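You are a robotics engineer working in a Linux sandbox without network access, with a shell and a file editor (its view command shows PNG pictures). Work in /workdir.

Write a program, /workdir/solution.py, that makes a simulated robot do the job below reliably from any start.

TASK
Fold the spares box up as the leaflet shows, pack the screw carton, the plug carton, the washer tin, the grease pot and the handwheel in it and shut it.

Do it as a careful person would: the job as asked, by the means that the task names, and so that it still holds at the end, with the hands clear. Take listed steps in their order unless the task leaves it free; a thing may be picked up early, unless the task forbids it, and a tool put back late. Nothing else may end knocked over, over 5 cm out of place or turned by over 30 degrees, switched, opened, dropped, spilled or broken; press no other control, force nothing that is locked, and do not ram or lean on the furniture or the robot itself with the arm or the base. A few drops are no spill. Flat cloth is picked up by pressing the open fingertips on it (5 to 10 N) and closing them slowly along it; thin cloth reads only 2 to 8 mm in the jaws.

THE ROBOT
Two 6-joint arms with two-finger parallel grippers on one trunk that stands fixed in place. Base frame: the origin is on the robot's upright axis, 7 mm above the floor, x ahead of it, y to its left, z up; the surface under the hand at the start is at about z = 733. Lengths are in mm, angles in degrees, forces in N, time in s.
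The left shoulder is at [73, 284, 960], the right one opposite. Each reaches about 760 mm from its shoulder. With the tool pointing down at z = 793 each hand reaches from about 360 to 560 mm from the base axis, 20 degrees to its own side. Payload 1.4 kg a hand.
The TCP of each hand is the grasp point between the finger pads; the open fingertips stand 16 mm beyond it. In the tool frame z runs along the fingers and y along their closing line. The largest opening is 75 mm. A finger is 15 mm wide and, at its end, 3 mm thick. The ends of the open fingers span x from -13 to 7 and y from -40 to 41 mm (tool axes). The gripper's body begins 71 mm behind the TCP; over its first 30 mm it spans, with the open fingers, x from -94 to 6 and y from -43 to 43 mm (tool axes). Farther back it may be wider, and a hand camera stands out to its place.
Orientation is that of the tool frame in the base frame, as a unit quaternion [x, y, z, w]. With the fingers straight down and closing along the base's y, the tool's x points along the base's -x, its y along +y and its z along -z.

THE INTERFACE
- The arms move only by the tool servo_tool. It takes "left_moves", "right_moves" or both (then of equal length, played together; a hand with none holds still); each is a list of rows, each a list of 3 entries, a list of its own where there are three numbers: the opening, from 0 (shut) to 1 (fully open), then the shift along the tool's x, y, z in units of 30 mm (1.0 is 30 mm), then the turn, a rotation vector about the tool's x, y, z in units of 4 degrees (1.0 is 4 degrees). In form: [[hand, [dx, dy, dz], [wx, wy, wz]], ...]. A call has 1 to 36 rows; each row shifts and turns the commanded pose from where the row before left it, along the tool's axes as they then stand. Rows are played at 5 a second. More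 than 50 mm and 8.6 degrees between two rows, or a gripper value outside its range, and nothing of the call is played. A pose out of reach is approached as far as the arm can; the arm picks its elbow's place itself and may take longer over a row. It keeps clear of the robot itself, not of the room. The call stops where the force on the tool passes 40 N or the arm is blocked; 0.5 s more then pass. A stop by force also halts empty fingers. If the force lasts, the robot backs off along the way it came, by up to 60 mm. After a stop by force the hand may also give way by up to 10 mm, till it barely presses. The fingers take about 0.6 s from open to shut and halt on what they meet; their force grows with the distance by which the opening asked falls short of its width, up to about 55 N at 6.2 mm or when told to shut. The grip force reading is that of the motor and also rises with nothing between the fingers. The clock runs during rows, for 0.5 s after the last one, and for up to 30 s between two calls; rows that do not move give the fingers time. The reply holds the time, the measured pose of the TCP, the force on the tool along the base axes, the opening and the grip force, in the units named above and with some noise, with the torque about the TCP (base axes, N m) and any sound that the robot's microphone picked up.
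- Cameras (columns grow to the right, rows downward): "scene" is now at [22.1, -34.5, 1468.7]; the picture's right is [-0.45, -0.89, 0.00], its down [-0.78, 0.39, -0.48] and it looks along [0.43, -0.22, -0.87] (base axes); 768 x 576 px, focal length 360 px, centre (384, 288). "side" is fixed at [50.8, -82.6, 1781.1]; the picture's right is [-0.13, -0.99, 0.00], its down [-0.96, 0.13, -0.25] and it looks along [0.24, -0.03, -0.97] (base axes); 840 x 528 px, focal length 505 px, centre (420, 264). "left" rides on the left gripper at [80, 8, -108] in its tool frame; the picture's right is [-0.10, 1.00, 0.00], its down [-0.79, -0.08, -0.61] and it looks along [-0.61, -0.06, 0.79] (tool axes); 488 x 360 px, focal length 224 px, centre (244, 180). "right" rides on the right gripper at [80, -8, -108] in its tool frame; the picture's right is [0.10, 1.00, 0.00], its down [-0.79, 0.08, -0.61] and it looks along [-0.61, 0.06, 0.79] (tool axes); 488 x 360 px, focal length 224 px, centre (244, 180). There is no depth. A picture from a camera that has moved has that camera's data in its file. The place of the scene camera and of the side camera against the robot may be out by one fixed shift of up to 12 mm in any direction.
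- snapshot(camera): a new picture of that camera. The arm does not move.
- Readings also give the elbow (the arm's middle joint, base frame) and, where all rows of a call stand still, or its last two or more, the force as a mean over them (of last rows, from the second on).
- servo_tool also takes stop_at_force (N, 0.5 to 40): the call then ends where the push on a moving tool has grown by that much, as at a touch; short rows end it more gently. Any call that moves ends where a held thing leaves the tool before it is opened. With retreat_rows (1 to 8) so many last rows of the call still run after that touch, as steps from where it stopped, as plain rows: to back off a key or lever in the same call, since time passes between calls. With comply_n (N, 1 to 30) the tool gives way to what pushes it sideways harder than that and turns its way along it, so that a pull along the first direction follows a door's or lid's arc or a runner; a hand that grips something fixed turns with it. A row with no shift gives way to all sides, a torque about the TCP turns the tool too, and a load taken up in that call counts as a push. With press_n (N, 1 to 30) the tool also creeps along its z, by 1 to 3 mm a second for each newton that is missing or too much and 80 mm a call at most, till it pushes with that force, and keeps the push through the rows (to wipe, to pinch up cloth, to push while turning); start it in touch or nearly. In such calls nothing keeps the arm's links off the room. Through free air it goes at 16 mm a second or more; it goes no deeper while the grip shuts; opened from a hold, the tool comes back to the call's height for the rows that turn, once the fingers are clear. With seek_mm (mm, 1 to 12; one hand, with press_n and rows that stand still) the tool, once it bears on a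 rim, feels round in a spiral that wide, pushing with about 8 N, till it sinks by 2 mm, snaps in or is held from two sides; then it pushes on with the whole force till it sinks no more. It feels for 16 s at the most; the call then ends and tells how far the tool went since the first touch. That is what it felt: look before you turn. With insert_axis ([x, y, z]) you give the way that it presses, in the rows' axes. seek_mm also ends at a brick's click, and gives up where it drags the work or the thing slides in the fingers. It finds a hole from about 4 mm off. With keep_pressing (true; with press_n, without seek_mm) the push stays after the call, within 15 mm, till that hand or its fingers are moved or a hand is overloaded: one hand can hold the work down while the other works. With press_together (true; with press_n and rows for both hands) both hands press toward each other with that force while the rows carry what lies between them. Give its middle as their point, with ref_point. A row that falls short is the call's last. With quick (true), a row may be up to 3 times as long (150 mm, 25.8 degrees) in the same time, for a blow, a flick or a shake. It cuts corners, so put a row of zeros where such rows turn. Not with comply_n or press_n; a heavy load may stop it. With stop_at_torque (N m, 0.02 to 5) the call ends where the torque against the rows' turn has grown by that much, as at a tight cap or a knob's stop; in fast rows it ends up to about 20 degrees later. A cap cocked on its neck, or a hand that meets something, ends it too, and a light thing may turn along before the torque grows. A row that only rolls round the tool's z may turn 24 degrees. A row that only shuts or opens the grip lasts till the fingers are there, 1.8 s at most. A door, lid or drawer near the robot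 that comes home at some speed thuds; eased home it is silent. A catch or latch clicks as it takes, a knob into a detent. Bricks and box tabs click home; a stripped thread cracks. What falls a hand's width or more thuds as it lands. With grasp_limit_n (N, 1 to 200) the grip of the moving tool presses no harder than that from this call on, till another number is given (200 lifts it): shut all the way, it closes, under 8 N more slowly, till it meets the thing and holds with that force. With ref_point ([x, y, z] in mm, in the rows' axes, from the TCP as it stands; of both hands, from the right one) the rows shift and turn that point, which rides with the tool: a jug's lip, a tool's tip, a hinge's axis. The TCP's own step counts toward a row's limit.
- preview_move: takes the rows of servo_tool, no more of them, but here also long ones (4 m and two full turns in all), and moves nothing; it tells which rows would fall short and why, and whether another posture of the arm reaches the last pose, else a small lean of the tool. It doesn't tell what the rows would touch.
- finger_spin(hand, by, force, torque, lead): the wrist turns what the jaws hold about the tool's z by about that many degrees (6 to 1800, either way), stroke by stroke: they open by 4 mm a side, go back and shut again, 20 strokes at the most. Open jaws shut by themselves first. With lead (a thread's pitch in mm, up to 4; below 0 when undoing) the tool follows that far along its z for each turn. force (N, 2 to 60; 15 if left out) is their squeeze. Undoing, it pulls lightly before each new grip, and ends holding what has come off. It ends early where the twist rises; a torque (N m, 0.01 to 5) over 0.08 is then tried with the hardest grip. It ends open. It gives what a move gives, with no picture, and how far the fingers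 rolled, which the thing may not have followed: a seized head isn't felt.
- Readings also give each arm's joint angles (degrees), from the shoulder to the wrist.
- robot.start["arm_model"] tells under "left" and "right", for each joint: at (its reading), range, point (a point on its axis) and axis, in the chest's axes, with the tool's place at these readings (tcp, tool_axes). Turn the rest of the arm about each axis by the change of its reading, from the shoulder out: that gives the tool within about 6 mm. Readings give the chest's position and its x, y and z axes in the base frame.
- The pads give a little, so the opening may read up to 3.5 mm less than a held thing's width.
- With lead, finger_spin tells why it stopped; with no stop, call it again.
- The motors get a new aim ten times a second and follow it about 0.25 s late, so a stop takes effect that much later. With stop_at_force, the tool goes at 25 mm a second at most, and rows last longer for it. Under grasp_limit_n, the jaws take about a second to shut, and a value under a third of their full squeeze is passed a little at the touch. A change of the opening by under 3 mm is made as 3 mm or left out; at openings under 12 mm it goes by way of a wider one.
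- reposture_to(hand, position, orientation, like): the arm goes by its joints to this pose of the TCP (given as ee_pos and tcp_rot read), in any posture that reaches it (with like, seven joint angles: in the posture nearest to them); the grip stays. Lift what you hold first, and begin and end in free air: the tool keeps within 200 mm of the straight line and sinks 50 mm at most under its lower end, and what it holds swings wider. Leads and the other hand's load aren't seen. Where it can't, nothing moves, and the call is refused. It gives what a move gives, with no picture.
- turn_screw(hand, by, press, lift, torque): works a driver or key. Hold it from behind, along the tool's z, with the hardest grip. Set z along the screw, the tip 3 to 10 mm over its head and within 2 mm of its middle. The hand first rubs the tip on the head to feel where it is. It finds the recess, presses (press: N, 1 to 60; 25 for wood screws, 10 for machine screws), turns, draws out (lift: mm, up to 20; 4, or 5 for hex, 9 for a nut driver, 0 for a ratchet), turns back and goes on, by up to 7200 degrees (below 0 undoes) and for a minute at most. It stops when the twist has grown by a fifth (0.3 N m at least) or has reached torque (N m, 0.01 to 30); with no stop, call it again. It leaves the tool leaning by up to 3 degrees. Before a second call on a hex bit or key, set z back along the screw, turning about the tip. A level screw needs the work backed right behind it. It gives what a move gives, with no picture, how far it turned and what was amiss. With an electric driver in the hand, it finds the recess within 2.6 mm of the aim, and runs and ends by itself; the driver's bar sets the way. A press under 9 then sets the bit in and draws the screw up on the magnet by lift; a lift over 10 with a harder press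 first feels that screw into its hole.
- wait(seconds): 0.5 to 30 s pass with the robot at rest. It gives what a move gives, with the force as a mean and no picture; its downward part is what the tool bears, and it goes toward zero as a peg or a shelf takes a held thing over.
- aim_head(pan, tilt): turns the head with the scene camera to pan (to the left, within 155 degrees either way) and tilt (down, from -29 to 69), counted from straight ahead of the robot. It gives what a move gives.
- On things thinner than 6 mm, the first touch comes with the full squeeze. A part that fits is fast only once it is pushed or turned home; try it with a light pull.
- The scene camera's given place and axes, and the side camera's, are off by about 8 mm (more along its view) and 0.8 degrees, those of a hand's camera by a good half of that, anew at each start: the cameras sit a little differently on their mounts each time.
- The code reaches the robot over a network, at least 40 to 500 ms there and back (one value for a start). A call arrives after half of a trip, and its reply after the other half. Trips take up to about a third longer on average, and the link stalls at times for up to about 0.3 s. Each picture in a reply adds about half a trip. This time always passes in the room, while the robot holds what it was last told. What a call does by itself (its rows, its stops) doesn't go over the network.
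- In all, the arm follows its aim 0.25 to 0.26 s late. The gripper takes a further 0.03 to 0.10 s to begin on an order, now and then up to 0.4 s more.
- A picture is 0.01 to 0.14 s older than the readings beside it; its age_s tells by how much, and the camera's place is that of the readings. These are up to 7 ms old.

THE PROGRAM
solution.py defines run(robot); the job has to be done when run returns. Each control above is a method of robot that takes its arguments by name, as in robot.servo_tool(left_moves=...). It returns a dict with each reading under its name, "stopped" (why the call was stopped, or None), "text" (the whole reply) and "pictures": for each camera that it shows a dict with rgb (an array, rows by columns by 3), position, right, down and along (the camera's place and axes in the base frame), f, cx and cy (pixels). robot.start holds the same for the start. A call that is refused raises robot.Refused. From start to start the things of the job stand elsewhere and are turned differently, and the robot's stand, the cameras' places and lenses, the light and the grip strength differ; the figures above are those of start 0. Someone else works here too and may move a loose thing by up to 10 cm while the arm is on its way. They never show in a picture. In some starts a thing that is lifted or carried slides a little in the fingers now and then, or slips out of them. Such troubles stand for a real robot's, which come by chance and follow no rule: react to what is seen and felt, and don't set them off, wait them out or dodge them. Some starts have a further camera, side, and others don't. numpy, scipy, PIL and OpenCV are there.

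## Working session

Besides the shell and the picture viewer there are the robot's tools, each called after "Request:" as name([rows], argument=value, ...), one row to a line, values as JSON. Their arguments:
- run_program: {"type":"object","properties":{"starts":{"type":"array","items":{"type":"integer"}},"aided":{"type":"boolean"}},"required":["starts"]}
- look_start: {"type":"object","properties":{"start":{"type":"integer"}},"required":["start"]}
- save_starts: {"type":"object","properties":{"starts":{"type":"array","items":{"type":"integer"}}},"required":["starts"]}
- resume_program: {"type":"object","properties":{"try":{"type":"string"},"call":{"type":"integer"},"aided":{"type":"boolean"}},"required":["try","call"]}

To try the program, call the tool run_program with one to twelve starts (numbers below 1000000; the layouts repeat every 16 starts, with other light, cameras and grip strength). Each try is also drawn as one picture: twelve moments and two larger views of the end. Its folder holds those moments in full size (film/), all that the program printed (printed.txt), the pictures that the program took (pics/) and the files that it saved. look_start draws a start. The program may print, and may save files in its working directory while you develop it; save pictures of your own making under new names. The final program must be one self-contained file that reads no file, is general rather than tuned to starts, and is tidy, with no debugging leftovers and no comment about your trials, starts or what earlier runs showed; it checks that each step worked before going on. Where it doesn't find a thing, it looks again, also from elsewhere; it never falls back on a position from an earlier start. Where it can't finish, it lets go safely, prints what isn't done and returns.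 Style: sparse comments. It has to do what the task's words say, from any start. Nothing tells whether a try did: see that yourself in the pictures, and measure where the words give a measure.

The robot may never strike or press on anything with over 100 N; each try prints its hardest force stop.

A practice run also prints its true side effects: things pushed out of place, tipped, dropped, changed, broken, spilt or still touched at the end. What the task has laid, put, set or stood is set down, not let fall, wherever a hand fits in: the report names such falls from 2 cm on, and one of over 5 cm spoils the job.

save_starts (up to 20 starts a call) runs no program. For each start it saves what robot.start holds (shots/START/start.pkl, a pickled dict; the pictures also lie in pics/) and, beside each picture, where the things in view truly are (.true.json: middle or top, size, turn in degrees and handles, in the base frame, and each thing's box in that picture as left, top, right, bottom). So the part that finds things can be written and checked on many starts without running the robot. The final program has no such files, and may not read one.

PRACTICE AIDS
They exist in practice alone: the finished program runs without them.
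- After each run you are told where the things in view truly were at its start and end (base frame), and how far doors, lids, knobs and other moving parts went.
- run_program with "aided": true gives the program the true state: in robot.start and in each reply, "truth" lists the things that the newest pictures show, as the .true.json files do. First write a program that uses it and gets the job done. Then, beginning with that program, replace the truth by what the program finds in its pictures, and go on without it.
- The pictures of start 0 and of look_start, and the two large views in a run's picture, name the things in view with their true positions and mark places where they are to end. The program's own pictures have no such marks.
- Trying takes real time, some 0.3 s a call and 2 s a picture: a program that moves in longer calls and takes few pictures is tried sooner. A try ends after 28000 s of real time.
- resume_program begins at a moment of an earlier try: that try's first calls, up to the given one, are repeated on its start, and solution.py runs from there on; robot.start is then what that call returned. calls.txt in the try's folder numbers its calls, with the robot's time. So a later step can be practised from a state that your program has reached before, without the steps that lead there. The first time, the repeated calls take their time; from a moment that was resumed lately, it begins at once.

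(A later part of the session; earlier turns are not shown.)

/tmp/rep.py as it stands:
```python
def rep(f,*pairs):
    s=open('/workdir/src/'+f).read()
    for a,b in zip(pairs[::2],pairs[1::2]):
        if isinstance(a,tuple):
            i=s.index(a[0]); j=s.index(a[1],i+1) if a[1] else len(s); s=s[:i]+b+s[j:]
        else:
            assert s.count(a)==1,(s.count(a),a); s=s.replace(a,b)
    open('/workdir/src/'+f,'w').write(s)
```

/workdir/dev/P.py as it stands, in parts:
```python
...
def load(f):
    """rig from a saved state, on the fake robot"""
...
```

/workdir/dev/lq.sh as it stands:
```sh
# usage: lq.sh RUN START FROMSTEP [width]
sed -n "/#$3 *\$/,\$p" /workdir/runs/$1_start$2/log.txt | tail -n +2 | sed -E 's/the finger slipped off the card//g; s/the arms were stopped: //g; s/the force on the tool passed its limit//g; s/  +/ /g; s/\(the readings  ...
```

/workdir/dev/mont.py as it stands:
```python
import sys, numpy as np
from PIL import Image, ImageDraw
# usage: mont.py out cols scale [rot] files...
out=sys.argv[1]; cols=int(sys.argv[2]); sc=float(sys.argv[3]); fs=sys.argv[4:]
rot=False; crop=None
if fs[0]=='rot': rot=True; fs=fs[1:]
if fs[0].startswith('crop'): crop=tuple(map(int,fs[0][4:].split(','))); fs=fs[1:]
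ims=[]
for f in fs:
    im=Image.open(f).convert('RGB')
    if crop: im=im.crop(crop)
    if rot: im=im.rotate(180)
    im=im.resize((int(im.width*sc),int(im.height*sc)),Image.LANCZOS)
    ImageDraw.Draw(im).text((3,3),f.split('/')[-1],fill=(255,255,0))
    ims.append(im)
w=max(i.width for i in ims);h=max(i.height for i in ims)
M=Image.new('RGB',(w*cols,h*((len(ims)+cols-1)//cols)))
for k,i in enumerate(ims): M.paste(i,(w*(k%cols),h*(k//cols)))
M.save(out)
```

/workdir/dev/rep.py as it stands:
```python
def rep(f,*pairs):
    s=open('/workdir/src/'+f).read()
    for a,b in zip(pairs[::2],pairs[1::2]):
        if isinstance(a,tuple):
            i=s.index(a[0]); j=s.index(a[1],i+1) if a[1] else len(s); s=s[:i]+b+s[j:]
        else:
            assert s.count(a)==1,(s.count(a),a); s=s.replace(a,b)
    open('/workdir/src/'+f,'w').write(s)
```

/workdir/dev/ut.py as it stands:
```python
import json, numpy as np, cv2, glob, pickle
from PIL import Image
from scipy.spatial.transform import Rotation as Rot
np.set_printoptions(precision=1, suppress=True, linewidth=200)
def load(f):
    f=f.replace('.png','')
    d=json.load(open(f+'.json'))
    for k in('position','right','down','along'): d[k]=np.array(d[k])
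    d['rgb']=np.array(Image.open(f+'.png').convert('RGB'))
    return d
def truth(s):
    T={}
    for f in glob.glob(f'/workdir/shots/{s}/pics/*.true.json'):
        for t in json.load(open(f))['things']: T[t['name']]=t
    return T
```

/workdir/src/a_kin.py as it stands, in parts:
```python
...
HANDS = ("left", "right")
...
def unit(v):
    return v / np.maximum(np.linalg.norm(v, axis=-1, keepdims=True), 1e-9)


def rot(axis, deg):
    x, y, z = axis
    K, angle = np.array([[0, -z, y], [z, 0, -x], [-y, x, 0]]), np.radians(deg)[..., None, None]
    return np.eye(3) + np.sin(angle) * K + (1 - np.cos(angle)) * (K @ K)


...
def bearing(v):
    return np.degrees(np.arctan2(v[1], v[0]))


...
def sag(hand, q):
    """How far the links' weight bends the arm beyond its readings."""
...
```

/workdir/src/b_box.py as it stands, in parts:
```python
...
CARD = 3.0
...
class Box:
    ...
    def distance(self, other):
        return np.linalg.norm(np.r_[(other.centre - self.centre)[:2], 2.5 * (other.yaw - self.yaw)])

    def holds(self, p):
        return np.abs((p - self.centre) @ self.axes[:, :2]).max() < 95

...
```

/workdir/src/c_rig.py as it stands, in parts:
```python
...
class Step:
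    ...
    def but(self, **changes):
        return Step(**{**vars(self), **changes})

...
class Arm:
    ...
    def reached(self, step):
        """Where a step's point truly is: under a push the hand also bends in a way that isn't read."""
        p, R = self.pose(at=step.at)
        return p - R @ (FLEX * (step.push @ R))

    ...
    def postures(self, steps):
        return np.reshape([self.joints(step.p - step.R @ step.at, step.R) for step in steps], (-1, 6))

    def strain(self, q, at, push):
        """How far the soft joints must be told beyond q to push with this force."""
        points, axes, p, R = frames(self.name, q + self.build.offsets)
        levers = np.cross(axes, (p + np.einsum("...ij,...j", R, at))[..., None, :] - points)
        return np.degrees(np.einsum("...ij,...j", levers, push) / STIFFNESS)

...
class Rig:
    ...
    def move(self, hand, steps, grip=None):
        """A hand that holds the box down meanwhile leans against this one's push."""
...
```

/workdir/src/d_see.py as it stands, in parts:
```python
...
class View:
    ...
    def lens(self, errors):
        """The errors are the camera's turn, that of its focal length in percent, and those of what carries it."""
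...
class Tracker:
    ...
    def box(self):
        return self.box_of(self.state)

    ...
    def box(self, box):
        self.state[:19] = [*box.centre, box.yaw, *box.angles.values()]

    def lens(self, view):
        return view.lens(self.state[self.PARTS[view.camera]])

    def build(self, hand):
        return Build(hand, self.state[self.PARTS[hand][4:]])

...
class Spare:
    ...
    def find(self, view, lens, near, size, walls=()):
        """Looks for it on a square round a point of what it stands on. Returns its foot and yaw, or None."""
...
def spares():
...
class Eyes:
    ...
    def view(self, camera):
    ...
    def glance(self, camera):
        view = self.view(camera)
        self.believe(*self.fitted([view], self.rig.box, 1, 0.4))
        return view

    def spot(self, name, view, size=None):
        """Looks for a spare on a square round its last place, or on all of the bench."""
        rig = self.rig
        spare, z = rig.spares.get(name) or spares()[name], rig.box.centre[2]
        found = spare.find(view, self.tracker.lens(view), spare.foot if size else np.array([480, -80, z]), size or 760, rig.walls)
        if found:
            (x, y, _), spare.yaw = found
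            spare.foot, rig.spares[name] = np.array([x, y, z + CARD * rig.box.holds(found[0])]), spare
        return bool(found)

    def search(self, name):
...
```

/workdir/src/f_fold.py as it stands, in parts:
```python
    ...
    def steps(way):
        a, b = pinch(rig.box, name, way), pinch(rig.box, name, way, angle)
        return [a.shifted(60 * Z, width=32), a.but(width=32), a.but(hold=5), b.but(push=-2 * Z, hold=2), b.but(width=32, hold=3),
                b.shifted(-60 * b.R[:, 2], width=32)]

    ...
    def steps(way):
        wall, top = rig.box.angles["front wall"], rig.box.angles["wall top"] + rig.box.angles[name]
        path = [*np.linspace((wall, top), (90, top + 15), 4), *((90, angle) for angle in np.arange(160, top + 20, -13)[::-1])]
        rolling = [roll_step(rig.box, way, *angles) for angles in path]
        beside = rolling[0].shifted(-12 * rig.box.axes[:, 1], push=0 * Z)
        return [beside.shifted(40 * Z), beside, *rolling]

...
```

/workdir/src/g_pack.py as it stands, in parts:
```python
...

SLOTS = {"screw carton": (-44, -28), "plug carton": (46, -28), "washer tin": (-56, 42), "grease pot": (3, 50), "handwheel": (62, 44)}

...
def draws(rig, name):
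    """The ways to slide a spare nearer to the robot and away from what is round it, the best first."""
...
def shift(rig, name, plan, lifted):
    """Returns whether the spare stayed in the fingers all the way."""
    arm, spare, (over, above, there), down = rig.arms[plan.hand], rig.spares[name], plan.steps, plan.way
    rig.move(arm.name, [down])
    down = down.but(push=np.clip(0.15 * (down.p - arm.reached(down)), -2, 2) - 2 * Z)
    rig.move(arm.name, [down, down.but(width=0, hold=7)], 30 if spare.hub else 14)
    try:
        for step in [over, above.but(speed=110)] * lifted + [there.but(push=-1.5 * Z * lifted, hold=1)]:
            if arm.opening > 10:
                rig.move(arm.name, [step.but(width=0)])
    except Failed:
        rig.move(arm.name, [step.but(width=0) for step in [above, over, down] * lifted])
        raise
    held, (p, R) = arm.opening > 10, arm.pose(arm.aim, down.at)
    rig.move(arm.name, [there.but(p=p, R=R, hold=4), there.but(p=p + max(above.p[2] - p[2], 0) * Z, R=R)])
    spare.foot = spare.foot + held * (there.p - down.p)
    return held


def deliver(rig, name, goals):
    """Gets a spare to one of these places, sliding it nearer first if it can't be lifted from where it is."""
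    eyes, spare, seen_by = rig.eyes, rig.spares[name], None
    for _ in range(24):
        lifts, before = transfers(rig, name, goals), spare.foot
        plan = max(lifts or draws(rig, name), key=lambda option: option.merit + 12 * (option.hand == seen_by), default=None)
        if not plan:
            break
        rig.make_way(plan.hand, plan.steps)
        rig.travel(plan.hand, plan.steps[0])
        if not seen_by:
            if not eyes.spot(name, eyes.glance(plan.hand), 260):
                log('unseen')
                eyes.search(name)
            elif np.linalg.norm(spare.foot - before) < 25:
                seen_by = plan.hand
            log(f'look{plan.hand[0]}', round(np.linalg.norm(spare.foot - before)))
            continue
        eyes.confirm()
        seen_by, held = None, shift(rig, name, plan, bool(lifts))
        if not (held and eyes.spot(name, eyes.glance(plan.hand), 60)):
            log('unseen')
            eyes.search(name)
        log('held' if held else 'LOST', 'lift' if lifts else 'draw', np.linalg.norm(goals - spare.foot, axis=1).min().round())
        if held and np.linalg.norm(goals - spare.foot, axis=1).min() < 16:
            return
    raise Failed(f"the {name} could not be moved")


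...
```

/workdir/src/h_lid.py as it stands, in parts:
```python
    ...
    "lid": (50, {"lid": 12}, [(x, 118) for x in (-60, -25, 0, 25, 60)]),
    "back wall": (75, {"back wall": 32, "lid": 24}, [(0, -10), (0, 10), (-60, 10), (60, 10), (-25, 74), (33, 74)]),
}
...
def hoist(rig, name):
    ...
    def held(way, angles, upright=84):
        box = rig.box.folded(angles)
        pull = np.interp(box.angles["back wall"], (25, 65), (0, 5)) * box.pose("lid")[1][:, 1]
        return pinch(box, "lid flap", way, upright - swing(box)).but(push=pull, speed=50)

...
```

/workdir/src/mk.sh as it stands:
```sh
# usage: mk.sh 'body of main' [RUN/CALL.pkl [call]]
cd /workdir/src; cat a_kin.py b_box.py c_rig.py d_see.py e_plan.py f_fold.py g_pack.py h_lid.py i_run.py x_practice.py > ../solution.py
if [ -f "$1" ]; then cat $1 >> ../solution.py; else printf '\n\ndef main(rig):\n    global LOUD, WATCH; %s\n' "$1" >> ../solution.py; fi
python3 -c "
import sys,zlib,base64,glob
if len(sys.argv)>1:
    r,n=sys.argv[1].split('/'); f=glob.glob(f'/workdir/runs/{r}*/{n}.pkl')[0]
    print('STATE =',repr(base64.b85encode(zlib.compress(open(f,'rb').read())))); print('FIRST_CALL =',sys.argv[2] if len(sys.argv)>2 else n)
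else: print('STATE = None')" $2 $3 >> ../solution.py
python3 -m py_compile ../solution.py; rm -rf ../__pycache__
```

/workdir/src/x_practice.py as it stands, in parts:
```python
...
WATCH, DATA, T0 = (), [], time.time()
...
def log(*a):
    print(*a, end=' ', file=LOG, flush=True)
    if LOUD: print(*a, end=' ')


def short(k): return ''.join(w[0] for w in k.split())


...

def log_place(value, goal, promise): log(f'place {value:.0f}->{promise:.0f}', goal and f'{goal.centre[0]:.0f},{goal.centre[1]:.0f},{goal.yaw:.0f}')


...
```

Request:
resume_program(try="105_start1", call=1008, aided=true)

```text
start 1: the program ran to its end; ended at 2553 s after 193 calls; force stops 0; side effects: none; picture: runs/109_start1/film.png
truly, at the start (base frame, mm): spares box middle [330.0, 161.0, 736.0], turned 40.0 degrees; screw carton middle [421.0, -96.0, 745.0], turned -42.0 degrees; spares box inside top [329.0, 163.0, 737.0], turned 40.0 degrees; plug carton middle [535.0, -1.0, 745.0], turned 167.0 degrees; washer tin middle [616.0, 31.0, 744.0], turned 161.0 degrees; grease pot middle [578.0, -118.0, 746.0], turned -61.0 degrees; handwheel middle [712.0, -34.0, 746.0], turned -94.0 degrees; spares box left side middle [233.0, 81.0, 736.0], turned to 0.0 degrees (shut 90.0, open 0.0); spares box left front ear middle [308.0, -10.0, 736.0], turned to -0.0 degrees (shut 90.0, open 0.0); spares box back wall middle [255.0, 251.0, 736.0], turned to -0.0 degrees (shut 90.0, open 0.0); spares box left back ear middle [159.0, 170.0, 736.0], turned to 0.0 degrees (shut 90.0, open 0.0); spares box front wall middle [404.0, 72.0, 736.0], turned to -0.0 degrees (shut 90.0, open 0.0); spares box wall top middle [422.0, 51.0, 736.0], turned to -0.0 degrees (shut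 90.0, open 0.0); spares box right side middle [427.0, 242.0, 736.0], turned to 0.0 degrees (shut 90.0, open 0.0); leaflet middle [451.0, 390.0, 881.0], turned -50.0 degrees; spares box inner wall middle [439.0, 30.0, 736.0], turned to 0.0 degrees (shut 90.0, open 0.0)
truly, at the end (base frame, mm): spares box middle [486.0, 24.0, 736.0], turned 130.0 degrees; screw carton middle [540.0, 2.0, 748.0], turned -141.0 degrees; spares box inside top [485.0, 23.0, 737.0], turned 130.0 degrees; plug carton middle [486.0, 76.0, 748.0], turned -142.0 degrees; washer tin middle [491.0, -49.0, 747.0], turned -29.0 degrees; grease pot middle [449.0, -7.0, 749.0], turned 128.0 degrees; handwheel middle [410.0, 40.0, 749.0], turned 34.0 degrees; leaflet middle [456.0, 395.0, 881.0], turned -47.0 degrees; spares box right side middle [421.0, 102.0, 760.0], turned to 89.8 degrees (shut 90.0, open 0.0); spares box right lid wing middle [421.0, 94.0, 762.0], turned to 93.7 degrees (shut 90.0, open 0.0); spares box left back ear middle [466.0, -90.0, 760.0], turned to 89.6 degrees (shut 90.0, open 0.0); spares box right front ear middle [507.0, 136.0, 760.0], turned to 89.6 degrees (shut 90.0, open 0.0); spares box right back ear middle [371.0, 24.0, 760.0], turned to 89.4 degrees (shut 90.0, open 0.0); spares box back wall middle [415.0, -36.0, 760.0], turned to 87.6 degrees (shut 90.0, open 0.0); spares box lid middle [481.0, 20.0, 781.0], turned to 94.6 degrees (shut 90.0, open 0.0); spares box wall top middle [554.0, 81.0, 785.0], turned to 79.6 degrees (shut 90.0, open 0.0)
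truly, parts that move: spares box left side turns from 90 (shut) to 0 (open) degrees: 0 at the start, 0 to 150.4 on the way, 89.6 at the end; spares box left front ear turns from 90 (shut) to 0 (open) degrees: -0 at the start, -40.6 to 157.2 on the way, 89.6 at the end; spares box back wall turns from 90 (shut) to 0 (open) degrees: -0 at the start, -0.6 to 90.5 on the way, 87.6 at the end; spares box left back ear turns from 90 (shut) to 0 (open) degrees: 0 at the start, -40.6 to 160.9 on the way, 89.6 at the end; spares box front wall turns from 90 (shut) to 0 (open) degrees: -0 at the start, -2.5 to 91.8 on the way, 89.5 at the end; spares box wall top turns from 90 (shut) to 0 (open) degrees: -0 at the start, -0.1 to 98.3 on the way, 79.6 at the end; spares box right side turns from 90 (shut) to 0 (open) degrees: 0 at the start, 0 to 160.7 on the way, 89.8 at the end; spares box inner wall turns from 90 (shut) to 0 (open) degrees: 0 at the start, 0 to 110.6 on the way, 99.4 at the end
.8] off [1. 2. 1.] P [0. 0. 0.] [562.0, 59.0] 
 [0.0, 16.9, 67.1] off [1. 3. 2.] P [0. 0. 0.] [562.0, 59.0] 
 [0.3, 24.7, 59.4] off [1. 2. 3.] P [0. 0. 0.] [561.0, 59.0] 
 [0.6, 32.1, 51.8] off [2. 1. 4.] P [0. 0. 0.] [561.0, 58.0] 
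 [1.0, 39.2, 44.9] off [ 2. -2.  7.] P [0. 0. 0.] [561.0, 58.0] 
 [1.5, 46.2, 37.9] off [ 2. -3.  7.] P [0. 0. 0.] [561.0, 58.0] 
 [1.5, 46.2, 37.9] off [ 2. -3.  7.] P [0. 0. 0.] [561.0, 58.0] 
 [-0.0, 13.4, 80.3] off [1. 2. 1.] P [0. 0. 0.] [561.0, 58.0] 
 [-0.0, 13.0, 77.2] off [1. 2. 2.] P [0. 0. 0.] [561.0, 58.0] 
 [-0.0, 13.0, 77.2] off [-0.  1.  2.] P [0. 0. 0.] [561.0, 58.0] g 13/14/14 => [-2. -1.] -1 l13/14 lf77/56 lbe76/82 #12 
2085s <bw@1058> plan-33 r (40, 1, -20) 0,-10 
 [None, None, 77.2] off [-1. -0.  3.] P [0. 0. 0.] [561.0, 58.0] 
 [None, 13.1, 77.2] off [-0. -1.  2.] P [0. 0. 0.] [561.0, 58.0] 
 [None, 13.0, 71.2] off [-1.  0.  1.] P [0. 0. 0.] [561.0, 58.0] 
 [None, 23.8, 56.9] off [-1.  2.  0.] P [0. 0. 0.] [561.0, 58.0] 
 [None, 31.3, 43.8] off [-1.  1.  3.] P [0. 0. 0.] [561.0, 58.0] 
 [None, 36.6, 33.4] off [-2.  0.  7.] P [0. 0. 0.] [561.0, 58.0] 
 [None, 42.9, 22.5] off [-2. -2. 11.] P [0. 1. 1.] [561.0, 58.0] 
 [None, 48.0, 13.5] off [-2. -7. 16.] P [0. 1. 3.] [562.0, 58.0] 
 [51.8, None, 2.3] off [-2. -7.  6.] P [-0.  1.  4.] [562.0, 58.0] 
 [51.8, None, 2.3] off [-2. -7.  5.] P [-0.  1.  4.] [562.0, 58.0] 
 [None, 26.5, 41.7] off [-1. -0.  1.] P [0. 0. 0.] [562.0, 58.0] 
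 [None, None, 41.7] off [-1. -1.  1.] P [0. 0. 0.] [562.0, 58.0] 
 [None, None, 41.7] off [-1. -2. -0.] P [0. 0. 0.] [562.0, 58.0] g 21/18/18,21/24/24 g 21/26/26,21/13/14 => [-2. -1.] -1 bw21/26 l21/14 lf42/55 #13 
2243s <bw@1134> place -150->-15 480,20,131 slid r 6 6 plan-11 l (-30, 1, 20) 0,115 lag [-10.  -1.   3.] lag [-5. -3.  4.] lag [-4. -3.  4.] lag [-5. -5.  4.] <near@1156> 
 [90.2, 68.8, 41.7] off [-1.  3.  2.] P [ 0.  0. -1.] [486.0, 24.0] 
 [87.9, 68.5, 71.9] off [-0. -7. -1.] P [-1.  3. -2.] [486.0, 24.0] 
 [84.9, 72.5, 88.5] off [ 0. -2. -1.] P [-1.  5. -4.] [486.0, 24.0] 
 [86.2, 80.1, 98.3] off [-1. -9.  1.] P [-2.  5. -2.] [486.0, 24.0] 
 [86.8, 85.8, 93.3] off [-1. -9. -0.] P [-2.  4. -2.] [486.0, 23.0] 
 [87.1, 88.3, 90.0] off [-5.  4.  3.] P [ 1. -0. -2.] [486.0, 24.0] 
 [87.3, 90.5, 88.7] off [-4.  2.  2.] P [ 0. -0.  2.] [486.0, 24.0] 
 [87.5, 93.8, 86.0] off [-2. -1. -2.] P [ 0.  0. -2.] [486.0, 24.0] g 88/92/92,95/88/87 g 88/84/84,95/98/98 => [-2. -0.] 0 bw88/84 l95/98 lf85/52 lbe90/82 rbe89/82 
END <end@1201>
```

```bash
cd /workdir/dev; python3 - <<'E'
from rep import rep
rep('h_lid.py','(68, {"back wall": 30, "lid": 22}','(75, {"back wall": 32, "lid": 24}','(30, 68), (0, 4))','(25, 65), (0, 5))')
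E
sh lq.sh 105 6 11 420; cd ../src; sh mk.sh 'LOUD=True; WATCH=("back wall","lid","lid flap","left lid wing","right lid wing"); shut_lid(rig, "lid"); log(peek(rig, *WATCH)); rig.robot.wait(seconds=20); log(peek(rig, *WATCH)); save(rig, "x")' 105_start6/1302
```

```text
<bw@1213> plan-21 l (40, -1, 10) -0,-35 g 0/17/16,4/5/4 g 17/20/19,4/1/1 => [ 0 -0] 0 bw17/19 l4/1 lf57/67 lfe90/86 lbe83/79 #12 
<l@1240> place -127->-55 440,-80,16 slid r 2 2 plan-48 l -15,-45 g 17/33/33,7/6/6 g 33/38/37,7/0/1 => [-1 0] 0 bw33/37 l7/1 lf57/64 lfe90/85 lbe83/79 rbe83/77 
<l@1276> plan-29 l -15,-45 g 33/42/42,8/1/2 g 38/40/39,8/4/6 => [-1 0] 0 l8/6 lf57/64 lfe90/86 lbe84/79 rbe84/77 #13 
<l@1302> plan-17 r (30, -1, -30) 0,115 lag [-3 6 2] lag [-3 6 3] lag [-0 6 4] lag [0 5 4] <near@1314> g 38/84/82,82/88/87 g 86/83/83,82/85/85 => [-2 1] 0 l82/85 lf91/64 lfe90/86 lbe89/82 rbe89/76 
<l@1343> plan-11 r (30, -1, -20) -0,115 lag [-0 1 3] lag [-0 0 2] lag [-0 0 -1] lag [-1 0 -1] <near@1354> GLOST [0, 0, 0, 0, 0, 0, 13, 0] [132, 132, 52, 22, 14, 0, 10] g 86/83/82,83/88/88 g 86/83/83,83/88/87 => [-2 1] 0 bw86/83 l83/87 lf91/64 lbe89/82 rbe89/76 
END <end@1396> 
```

Request:
resume_program(try="105_start6", call=1302, aided=true)

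```text
start 6: the program ran to its end; ended at 2962 s after 55 calls; force stops 0; side effects: none; picture: runs/110_start6/film.png
truly, at the start (base frame, mm): spares box middle [335.0, 76.0, 745.0], turned 51.0 degrees; screw carton middle [470.0, -177.0, 754.0], turned 123.0 degrees; spares box inside top [333.0, 77.0, 746.0], turned 51.0 degrees; plug carton middle [526.0, -247.0, 754.0], turned 160.0 degrees; washer tin middle [609.0, -49.0, 753.0], turned 41.0 degrees; grease pot middle [671.0, -262.0, 755.0], turned 34.0 degrees; handwheel middle [718.0, -99.0, 755.0], turned 64.0 degrees; spares box left front ear middle [346.0, -96.0, 745.0], turned to -0.0 degrees (shut 90.0, open 0.0); spares box back wall middle [245.0, 149.0, 745.0], turned to -0.0 degrees (shut 90.0, open 0.0); spares box left side middle [255.0, -22.0, 745.0], turned to 0.0 degrees (shut 90.0, open 0.0); spares box front wall middle [425.0, 2.0, 745.0], turned to -0.0 degrees (shut 90.0, open 0.0); spares box right side middle [414.0, 174.0, 745.0], turned to 0.0 degrees (shut 90.0, open 0.0); spares box wall top middle [447.0, -15.0, 745.0], turned to -0.0 degrees (shut 90.0, open 0.0); spares box left back ear middle [165.0, 51.0, 745.0], turned to 0.0 degrees (shut 90.0, open 0.0); spares box right back ear middle [325.0, 246.0, 745.0], turned to 0.0 degrees (shut 90.0, open 0.0); spares box right front ear middle [505.0, 99.0, 745.0], turned to -0.0 degrees (shut 90.0, open 0.0)
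truly, at the end (base frame, mm): spares box middle [447.0, -89.0, 745.0], turned 18.0 degrees; screw carton middle [409.0, -135.0, 757.0], turned 108.0 degrees; spares box inside top [447.0, -88.0, 746.0], turned 18.0 degrees; plug carton middle [498.0, -107.0, 757.0], turned 108.0 degrees; washer tin middle [380.0, -67.0, 756.0], turned 147.0 degrees; grease pot middle [432.0, -47.0, 758.0], turned 51.0 degrees; handwheel middle [503.0, -19.0, 758.0], turned 83.0 degrees; spares box back wall middle [419.0, -1.0, 770.0], turned to 86.5 degrees (shut 90.0, open 0.0); spares box left back ear middle [350.0, -28.0, 770.0], turned to 89.3 degrees (shut 90.0, open 0.0); spares box right back ear middle [492.0, 17.0, 770.0], turned to 89.3 degrees (shut 90.0, open 0.0); spares box lid middle [445.0, -80.0, 811.0], turned to 82.3 degrees (shut 90.0, open 0.0); spares box lid flap middle [471.0, -164.0, 808.0], turned to 91.2 degrees (shut 90.0, open 0.0); spares box wall top middle [474.0, -174.0, 795.0], turned to 79.6 degrees (shut 90.0, open 0.0); spares box right lid wing middle [537.0, -58.0, 793.0], turned to 97.0 degrees (shut 90.0, open 0.0); spares box left lid wing middle [354.0, -116.0, 793.0], turned to 89.5 degrees (shut 90.0, open 0.0); spares box left side middle [350.0, -120.0, 770.0], turned to 88.7 degrees (shut 90.0, open 0.0)
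truly, parts that move: spares box left front ear turns from 90 (shut) to 0 (open) degrees: -0 at the start, -51 to 157.8 on the way, 89.6 at the end; spares box back wall turns from 90 (shut) to 0 (open) degrees: -0 at the start, -0.6 to 90.5 on the way, 86.5 at the end; spares box left side turns from 90 (shut) to 0 (open) degrees: 0 at the start, 0 to 153.3 on the way, 88.7 at the end; spares box front wall turns from 90 (shut) to 0 (open) degrees: -0 at the start, -6.9 to 91.2 on the way, 89.5 at the end; spares box right side turns from 90 (shut) to 0 (open) degrees: 0 at the start, 0 to 148.7 on the way, 88.6 at the end; spares box wall top turns from 90 (shut) to 0 (open) degrees: -0 at the start, -0.2 to 98.7 on the way, 79.6 at the end; spares box left back ear turns from 90 (shut) to 0 (open) degrees: 0 at the start, -50.9 to 157.8 on the way, 89.3 at the end; spares box right back ear turns from 90 (shut) to 0 (open) degrees: 0 at the start, -35.1 to 156.8 on the way, 89.3 at the end
plan-17 r (30, -1, -30) 0,115 lag [-3.  5.  2.] lag [-3.  8.  4.] lag [-0.  7.  4.] lag [1. 5. 4.] <near@1314> 
 [90.3, 64.7, 56.6, 90.8, None] off [-1.  2. -1.] P [ 0.  0. -1.] [444.0, -84.0] 
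 [85.6, 69.8, 83.8, 90.8, None] off [ 1. -3. -0.] P [-0.  4. -1.] [444.0, -84.0] 
 [84.7, 71.6, 106.4, 90.6, None] off [ 1.  1. -1.] P [ 0.  7. -4.] [444.0, -84.0] 
 [85.9, 78.2, 106.3, 89.8, None] off [ 1. -1. -1.] P [ 0.  7. -3.] [443.0, -83.0] 
 [86.6, 83.8, 106.2, None, None] off [ 2. -1. -1.] P [ 0.  6. -3.] [443.0, -83.0] 
 [89.6, 80.8, 94.9, None, None] off [ 2. -1.  1.] P [ 0. -1. -3.] [445.0, -90.0] 
 [89.8, 80.8, 95.0, None, None] off [ 3. -4. -3.] P [ 2. -1. -6.] [445.0, -90.0] 
 [90.1, 80.9, 95.3, None, None] off [  2.  -9. -18.] P [  3.  -1. -12.] [445.0, -90.0] [86.5, 82.3, 91.2, 89.5, 97.0] [86.5, 82.3, 91.2, 89.5, 97.0] <x@1357>
```

```bash
cd /workdir/dev; for s in 2 3 4 6 7 10 11; do grep -h "<p@" ../runs/105_start$s/log.txt | sed -E 's/.*plan[^|]*//; s/(screw|plug|washer|grease) [a-z]+/\1/g; s/held //g; s/\.0//g' | cut -c1-260; done; ls ../runs/105_start9/pics | grep png | sort -n | awk -F_ '$1>670' | tr '\n' ' '
```

```text
| grease lookl 1 lift 3 | plug lookr 1 lift 4 | screw lookr 1 lift 4 | washer lookr 1 lift 5 | handwheel lookr 1 lift 3 #8 
| screw lookr 1 lift 7 | plug lookr 3 lift 5 | grease lookr 2 lift 9 | handwheel lookl 6 unseen lift 25 lookl 22 lift 6 | washer lookr 4 draw 257 lookr 7 draw 227 lookr 1 lift 2 #8 
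| screw lookr 1 lift 6 | handwheel lookr 16 lift 4 | plug lookr 1 lift 4 | grease lookr 0 lift 5 | washer lookr 1 draw 302 lookr 1 lift 7 #8 
| screw lookr 1 lift 9 | plug lookr 1 lift 5 | washer lookr 3 lift 3 | grease lookr 1 lift 6 | handwheel lookr 2 draw 309 lookr 4 [816 STOP stopped in row 9 (right hand): the thing left the tool; the comma] unseen DRIFT right [ 0.3  0.9 -0.6 -0.6  0.5 -0.5] LO
| screw lookr 3 lift 9 | washer lookr 7 lift 6 | plug lookr 7 lift 4 | handwheel lookr 13 lift 7 | grease lookr 9 draw 296 lookr 1 lift 13 #8 
| plug lookr 1 lift 4 | washer lookr 5 lift 2 | handwheel lookr 1 lift 5 | grease lookr 3 lift 6 | screw lookr 2 draw 246 lookr 1 lift 9 #8 
| handwheel lookr 1 lift 4 | grease lookr 2 lift 3 | washer lookr 8 lift 4 | plug lookr 13 lift 3 | screw lookr 12 draw 296 lookr 6 lift 6 #8 
672_scene.png 680_right.png 683_right.png 686_right.png 689_scene.png 697_right.png 700_right.png 703_scene.png 711_right.png 714_right.png 717_scene.png 723_scene.png 726_right.png 729_scene.png 735_scene.png 738_right.png 741_scene.png 747_scene.png 749_scene.png 751_scene.png 753_scene.png 755_scene.png 757_scene.png 759_scene.png 761_scene.png 763_scene.png 765_scene.png 767_scene.png 769_scene.png 771_scene.png 
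```

```bash
cd /workdir/dev; grep -h "<p@" ../runs/105_start6/log.txt | sed 's/.*handwheel/handwheel/' | cut -c150-600; python3 mont.py /workdir/v/a.png 3 1 ../runs/105_start9/pics/{683,686,697,711,726,738}_right.png
```

```text
(no output)
```

View /workdir/v/a.png

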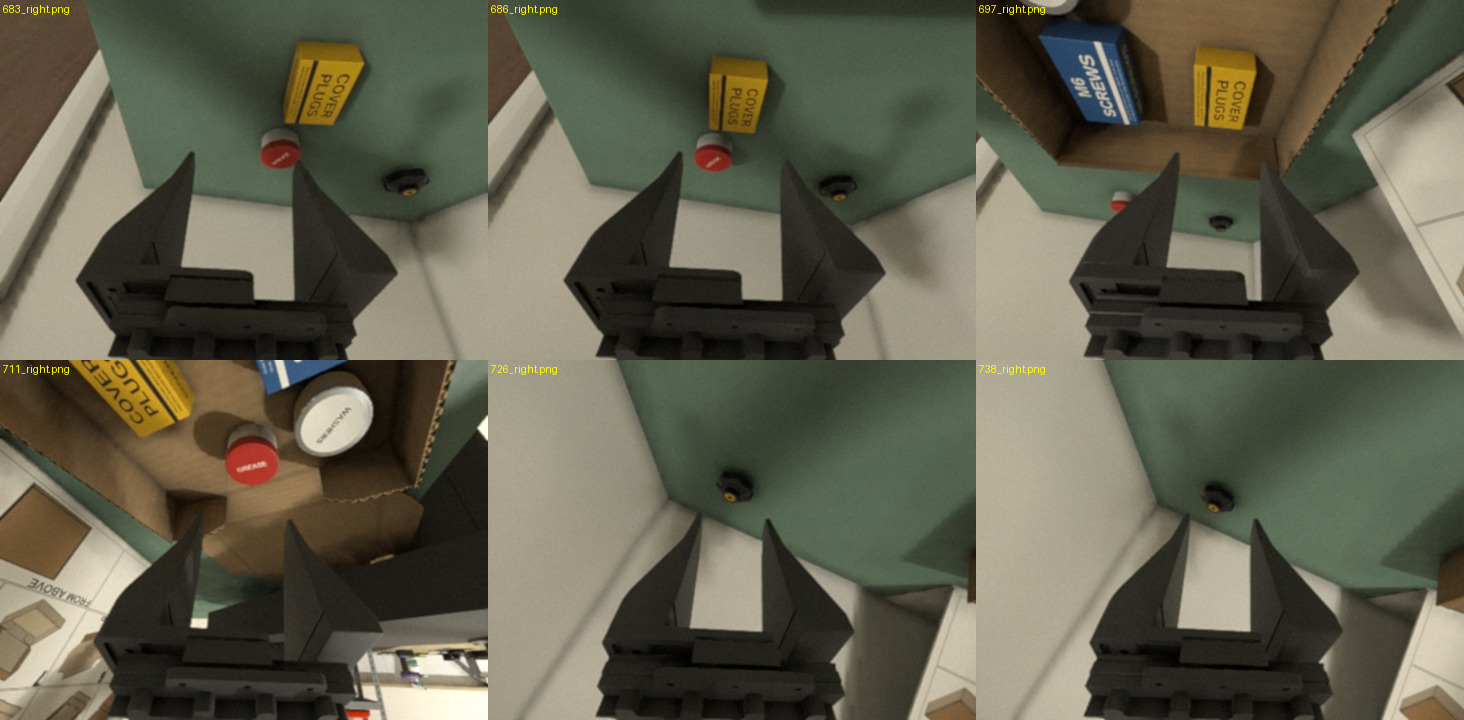

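```bash
cd /workdir/dev; python3 - <<'E'
from rep import rep
rep('g_pack.py','"washer tin": (-56, 42), "grease pot": (3, 50), "handwheel": (62, 44)','"washer tin": (-53, 40), "grease pot": (2, 56), "handwheel": (53, 34)',
"min() < 16:","min() < 11:",
"""    rig.move(arm.name, [down, down.but(width=0, hold=7)], 30 if spare.hub else 14)
""","""    rig.move(arm.name, [down, down.but(width=0, hold=7)], 30 if spare.hub else 14)
    log_grasp(rig, arm, down)
""")
rep('d_see.py',"""spare
        return bool(found)""","""spare
            log_spot(self, name, view)
        return bool(found)""")
rep('x_practice.py',"def log_place(",'''def log_spot(eyes, name, view):
    rig = eyes.rig; T = rig.robot.T
    if name in T and 'spares box' in T and rig.robot.fresh[name] > rig.robot.n - 2:
        d = rig.spares[name].foot - eyes.tracker.lens(view).place; e = rig.spares[name].foot - T[name]['centre'] - (rig.box.centre - T['spares box']['centre'])
        with open('spots.txt', 'a') as f: print(rig.robot.n, short(name), view.camera, *(e @ rot(Z, bearing(d)))[:2].round(), round(np.linalg.norm(d)), round(np.degrees(np.arcsin(-unit(d)[2]))), *T[name]['centre'][:2], file=f)


def log_grasp(rig, arm, down):
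    if WATCH: log('grasp', round(np.degrees(np.arccos(-down.R[2, 2]))), down.p, ((arm.reached(down) - down.p) @ rot(Z, bearing(down.R[:, 2]))).round(), arm.opening); rig.robot.snapshot(camera=arm.name)


def log_place(''')
E
cd ../src; sh mk.sh 'LOUD=True; WATCH=("lid",); job(rig, 7, 8)' 105_start9/603
```

```text
(no output)
```

Request:
resume_program(try="105_start9", call=603, aided=true)

```text
start 9: the program ran to its end; ended at 1694 s after 138 calls; force stops 1, the hardest at 40 N; side effects: none; picture: runs/111_start9/film.png
truly, at the start (base frame, mm): spares box middle [314.0, 112.0, 751.0], turned 56.0 degrees; screw carton middle [476.0, -77.0, 760.0], turned -45.0 degrees; spares box inside top [313.0, 113.0, 752.0], turned 56.0 degrees; plug carton middle [588.0, 38.0, 760.0], turned 115.0 degrees; washer tin middle [436.0, -188.0, 759.0], turned -20.0 degrees; grease pot middle [583.0, -168.0, 761.0], turned 114.0 degrees; handwheel middle [724.0, -55.0, 761.0], turned -165.0 degrees; spares box back wall middle [218.0, 178.0, 751.0], turned to -0.0 degrees (shut 90.0, open 0.0); spares box front wall middle [410.0, 46.0, 751.0], turned to -0.0 degrees (shut 90.0, open 0.0); spares box left front ear middle [340.0, -58.0, 751.0], turned to -0.0 degrees (shut 90.0, open 0.0); spares box right side middle [385.0, 216.0, 751.0], turned to 0.0 degrees (shut 90.0, open 0.0); spares box left side middle [243.0, 8.0, 751.0], turned to 0.0 degrees (shut 90.0, open 0.0); spares box wall top middle [433.0, 30.0, 751.0], turned to -0.0 degrees (shut 90.0, open 0.0); spares box right back ear middle [290.0, 281.0, 751.0], turned to 0.0 degrees (shut 90.0, open 0.0); leaflet middle [423.0, 349.0, 896.0], turned -44.0 degrees; spares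 box right front ear middle [482.0, 150.0, 751.0], turned to -0.0 degrees (shut 90.0, open 0.0)
truly, at the end (base frame, mm): spares box middle [395.0, 39.0, 751.0], turned 63.0 degrees; screw carton middle [396.0, -17.0, 763.0], turned 152.0 degrees; spares box inside top [393.0, 40.0, 752.0], turned 63.0 degrees; plug carton middle [436.0, 62.0, 763.0], turned -27.0 degrees; washer tin middle [333.0, 9.0, 762.0], turned 103.0 degrees; grease pot middle [341.0, 65.0, 764.0], turned -124.0 degrees; handwheel middle [752.0, -41.0, 761.0], turned 161.0 degrees; leaflet middle [423.0, 350.0, 896.0], turned -44.0 degrees; spares box right lid wing middle [241.0, 247.0, 751.0], turned to 0.2 degrees (shut 90.0, open 0.0); spares box right back ear middle [346.0, 147.0, 775.0], turned to 82.0 degrees (shut 90.0, open 0.0); spares box lid middle [192.0, 142.0, 751.0], turned to -0.0 degrees (shut 90.0, open 0.0); spares box back wall middle [291.0, 92.0, 751.0], turned to 0.0 degrees (shut 90.0, open 0.0); spares box right side middle [441.0, 130.0, 775.0], turned to 90.2 degrees (shut 90.0, open 0.0); spares box left side middle [349.0, -51.0, 775.0], turned to 89.9 degrees (shut 90.0, open 0.0); spares box left back ear middle [281.0, 14.0, 775.0], turned to 85.7 degrees (shut 90.0, open 0.0); spares box left lid wing middle [137.0, 39.0, 751.0], turned to 0.0 degrees (shut 90.0, open 0.0)
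truly, parts that move: spares box back wall turns from 90 (shut) to 0 (open) degrees: -0 at the start, -0.2 to 0.3 on the way, 0 at the end; spares box front wall turns from 90 (shut) to 0 (open) degrees: -0 at the start, -1.6 to 90.7 on the way, 89.5 at the end; spares box left front ear turns from 90 (shut) to 0 (open) degrees: -0 at the start, -31.2 to 154.9 on the way, 89.6 at the end; spares box right side turns from 90 (shut) to 0 (open) degrees: 0 at the start, 0 to 159.9 on the way, 90.2 at the end; spares box left side turns from 90 (shut) to 0 (open) degrees: 0 at the start, 0 to 147.9 on the way, 89.9 at the end; spares box wall top turns from 90 (shut) to 0 (open) degrees: -0 at the start, -0.1 to 98.5 on the way, 80.5 at the end; spares box right back ear turns from 90 (shut) to 0 (open) degrees: 0 at the start, -74.7 to 155.1 on the way, 82 at the end; spares box right front ear turns from 90 (shut) to 0 (open) degrees: -0 at the start, -74.7 to 155.5 on the way, 89.6 at the end
#7 
1191s <p@603> place -150->-4 380,40,65 slid l 9 9 plan-0 r   | washer tin lookr 1 grasp 0 [ 429.  -185.   745.5] [-0.  0.  2.] 45.0 held lift 1.0 | screw carton lookr 1 grasp 12 [ 502.  -234.   745.5] [-0.  0.  1.] 43.8 held lift 8.0 | plug carton lookr 54 lookr 1 grasp 22 [ 522.  -114.   745.5] [-2. -1.  1.] 39.2 held lift 5.0 | grease pot lookr 2 grasp 22 [ 574.  -165.   745.5] [-2. -1.  1.] 38.8 held lift 5.0 | handwheel lookr 16 grasp 48 [703.  -63.  759.6] [-10.   0. -14.] 0.0 unseen LOST draw 386.0 lookr 16 grasp 53 [720.  -63.  759.6] [-10.   2. -16.] 0.0 unseen LOST draw 390.0 lookr 14 grasp 55 [729.  -57.  761.6] [-11.   1. -18.] 0.0 unseen LOST draw 391.0 FAILED the handwheel could not be moved | handwheel FAILED the handwheel could not be moved | handwheel FAILED the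 handwheel could not be moved | handwheel FAILED the handwheel could not be moved | handwheel FAILED the handwheel could not be moved | handwheel FAILED the handwheel could not be moved <err@741> ERR Failed('not packed: handwheel') ['job:2117', 'pack_all:1859'] ERR Failed('not packed: handwheel') ['job:2117', 'pack_all:1859']
```

```bash
cd /workdir/runs; cat 111_start9/spots.txt | head -50; ls 111_start9/pics | grep png | sort -n | tr '\n' ' '
```

```text
605 sc scene -3.0 -1.0 897 54 510.0 -236.0
605 pc scene -0.0 0.0 885 55 511.0 -166.0
605 wt scene -3.0 0.0 850 59 436.0 -188.0
605 gp scene -2.0 -0.0 924 52 583.0 -168.0
605 h scene -1.0 -1.0 1004 47 724.0 -55.0
618 wt right -3.0 -1.0 213 68 436.0 -188.0
630 wt right 1.0 0.0 210 67 332.0 8.0
633 sc right -1.0 1.0 203 52 510.0 -236.0
645 sc right 5.0 1.0 205 59 395.0 -18.0
648 pc right 2.0 -1.0 201 52 528.0 -115.0
651 pc right 1.0 -1.0 202 52 528.0 -115.0
663 pc right 1.0 1.0 193 53 435.0 62.0
666 gp right -3.0 2.0 198 52 583.0 -168.0
678 gp right 1.0 -1.0 194 53 341.0 65.0
681 h right -17.0 -3.0 277 36 724.0 -55.0
691 h scene -2.0 -2.0 1016 46 742.0 -55.0
694 h right -19.0 -2.0 300 33 742.0 -55.0
704 h scene -1.0 -2.0 1021 46 748.0 -48.0
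707 h right -17.0 -1.0 306 32 748.0 -48.0
717 h scene -1.0 -2.0 1023 45 752.0 -41.0
721 h scene -2.0 -3.0 1023 46 752.0 -41.0
725 h scene -1.0 -2.0 1024 45 752.0 -41.0
729 h scene -2.0 -2.0 1024 45 752.0 -41.0
733 h scene -2.0 -3.0 1024 45 752.0 -41.0
737 h scene -2.0 -3.0 1025 45 752.0 -41.0
741 h scene -2.0 -3.0 1025 45 752.0 -41.0
663_scene.png 666_scene.png 668_left.png 673_scene.png 676_right.png 679_scene.png 682_right.png 688_right.png 691_right.png 694_scene.png 697_right.png 703_right.png 706_right.png 709_right.png 712_scene.png 715_right.png 721_right.png 724_right.png 727_scene.png 730_right.png 736_right.png 739_right.png 742_scene.png 745_right.png 749_scene.png 752_right.png 755_scene.png 758_right.png 762_scene.png 765_right.png 768_scene.png 771_right.png 775_scene.png 777_scene.png 779_scene.png 781_scene.png 783_scene.png 785_scene.png 787_scene.png 789_scene.png 791_scene.png 793_scene.png 795_scene.png 797_scene.png 799_scene.png 
```

```bash
cd /workdir/dev; python3 mont.py /workdir/v/a.png 3 1 ../runs/111_start9/pics/{745,758,771}_right.png; python3 - <<'E'
import P
from P import *
rig=load('111_start9/741'); s=rig.spares['handwheel']
for f in ((703,-63),(719,-54)):
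    s.foot[:2]=f; o=draws(rig,'handwheel')[0]; a=rig.arms[o.hand]; q=a.postures([o.steps[0],o.way]); print(q,sag(o.hand,q),a.build.offsets,a.build.shift,a.strain(q[1],o.way.at,np.array([0,0,-2.])))
E
```

```text
[[ 22.2  61.7  41.5  42.3  94.3 -11.5]
 [ 20.9  77.3  36.7  15.4  89.9 -13.1]] [[ 0.   1.3  0.6  0.6 -0.   0. ]
 [ 0.   1.4  0.6  0.8  0.  -0. ]] [-0.1 -1.1  0.6  0.9  0.4 -0.6] [15.  -0.5 -8.1] [ 0.   1.   0.6  1.9 -0.1  0.1]
[[ 22.2  57.1  50.1  38.3  94.3 -11.4]
 [ 20.8  79.3  35.7   9.4  88.6 -13.2]] [[ 0.   1.3  0.6  0.6 -0.   0. ]
 [ 0.   1.4  0.6  0.9  0.  -0. ]] [-0.1 -1.1  0.6  0.9  0.4 -0.6] [15.  -0.5 -8.1] [ 0.   1.   0.6  2.1 -0.   0.1]
```

View /workdir/v/a.png

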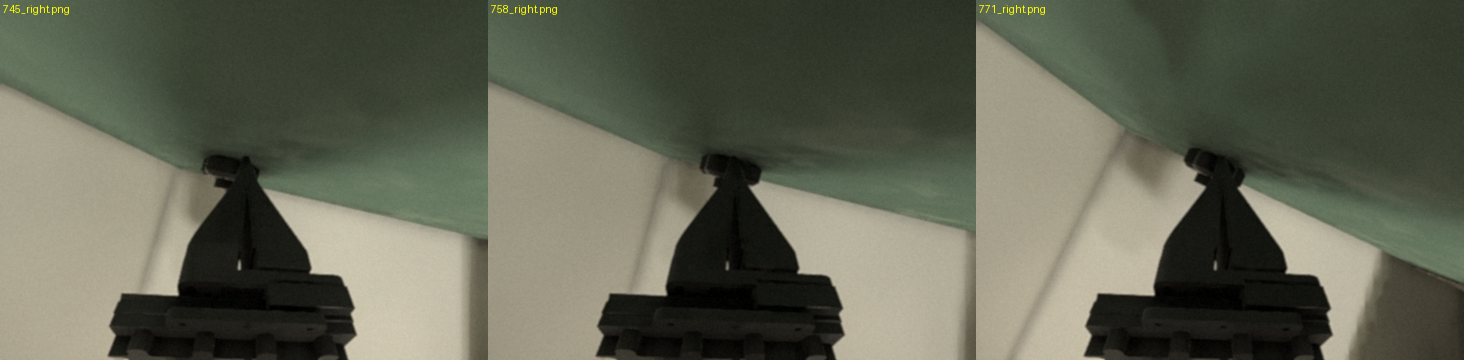

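```bash
cd /workdir/dev; python3 - <<'E'
from rep import rep
rep('d_see.py',("        spare, z = rig.spares.get(name)","            log_spot"),'''        spare, z, lens = rig.spares.get(name) or spares()[name], rig.box.centre[2], self.tracker.lens(view)
        found = spare.find(view, lens, spare.foot if size else np.array([480, -80, z]), size or 760, rig.walls)
        if found:
            foot, spare.yaw = found
            if size and view.camera in HANDS and np.linalg.norm(foot - spare.foot) < 30:
                # A flat view tells little about the distance.
                sight = unit(foot - lens.place)
                ahead = unit(sight * (1, 1, 0))
                foot = foot - ahead * (ahead @ (foot - spare.foot)) * np.interp(-sight[2], (0.62, 0.78), (0.9, 0))
            spare.foot, rig.spares[name] = np.array([*foot[:2], z + CARD * rig.box.holds(foot)]), spare
''')
rep('g_pack.py',("            if not eyes.spot(name, eyes.glance(plan.hand), 260):","            log(f'look"),'''            if eyes.spot(name, eyes.glance(plan.hand), 260) and np.linalg.norm(spare.foot - before) < 25:
                seen_by = plan.hand
            else:
                log('unseen')
                eyes.search(name)
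''')
E
cd ../src; sh mk.sh 'LOUD=True; WATCH=("lid",); job(rig, 7, 8); WATCH=(); job(rig, 8)' 105_start9/603
```

```text
(no output)
```

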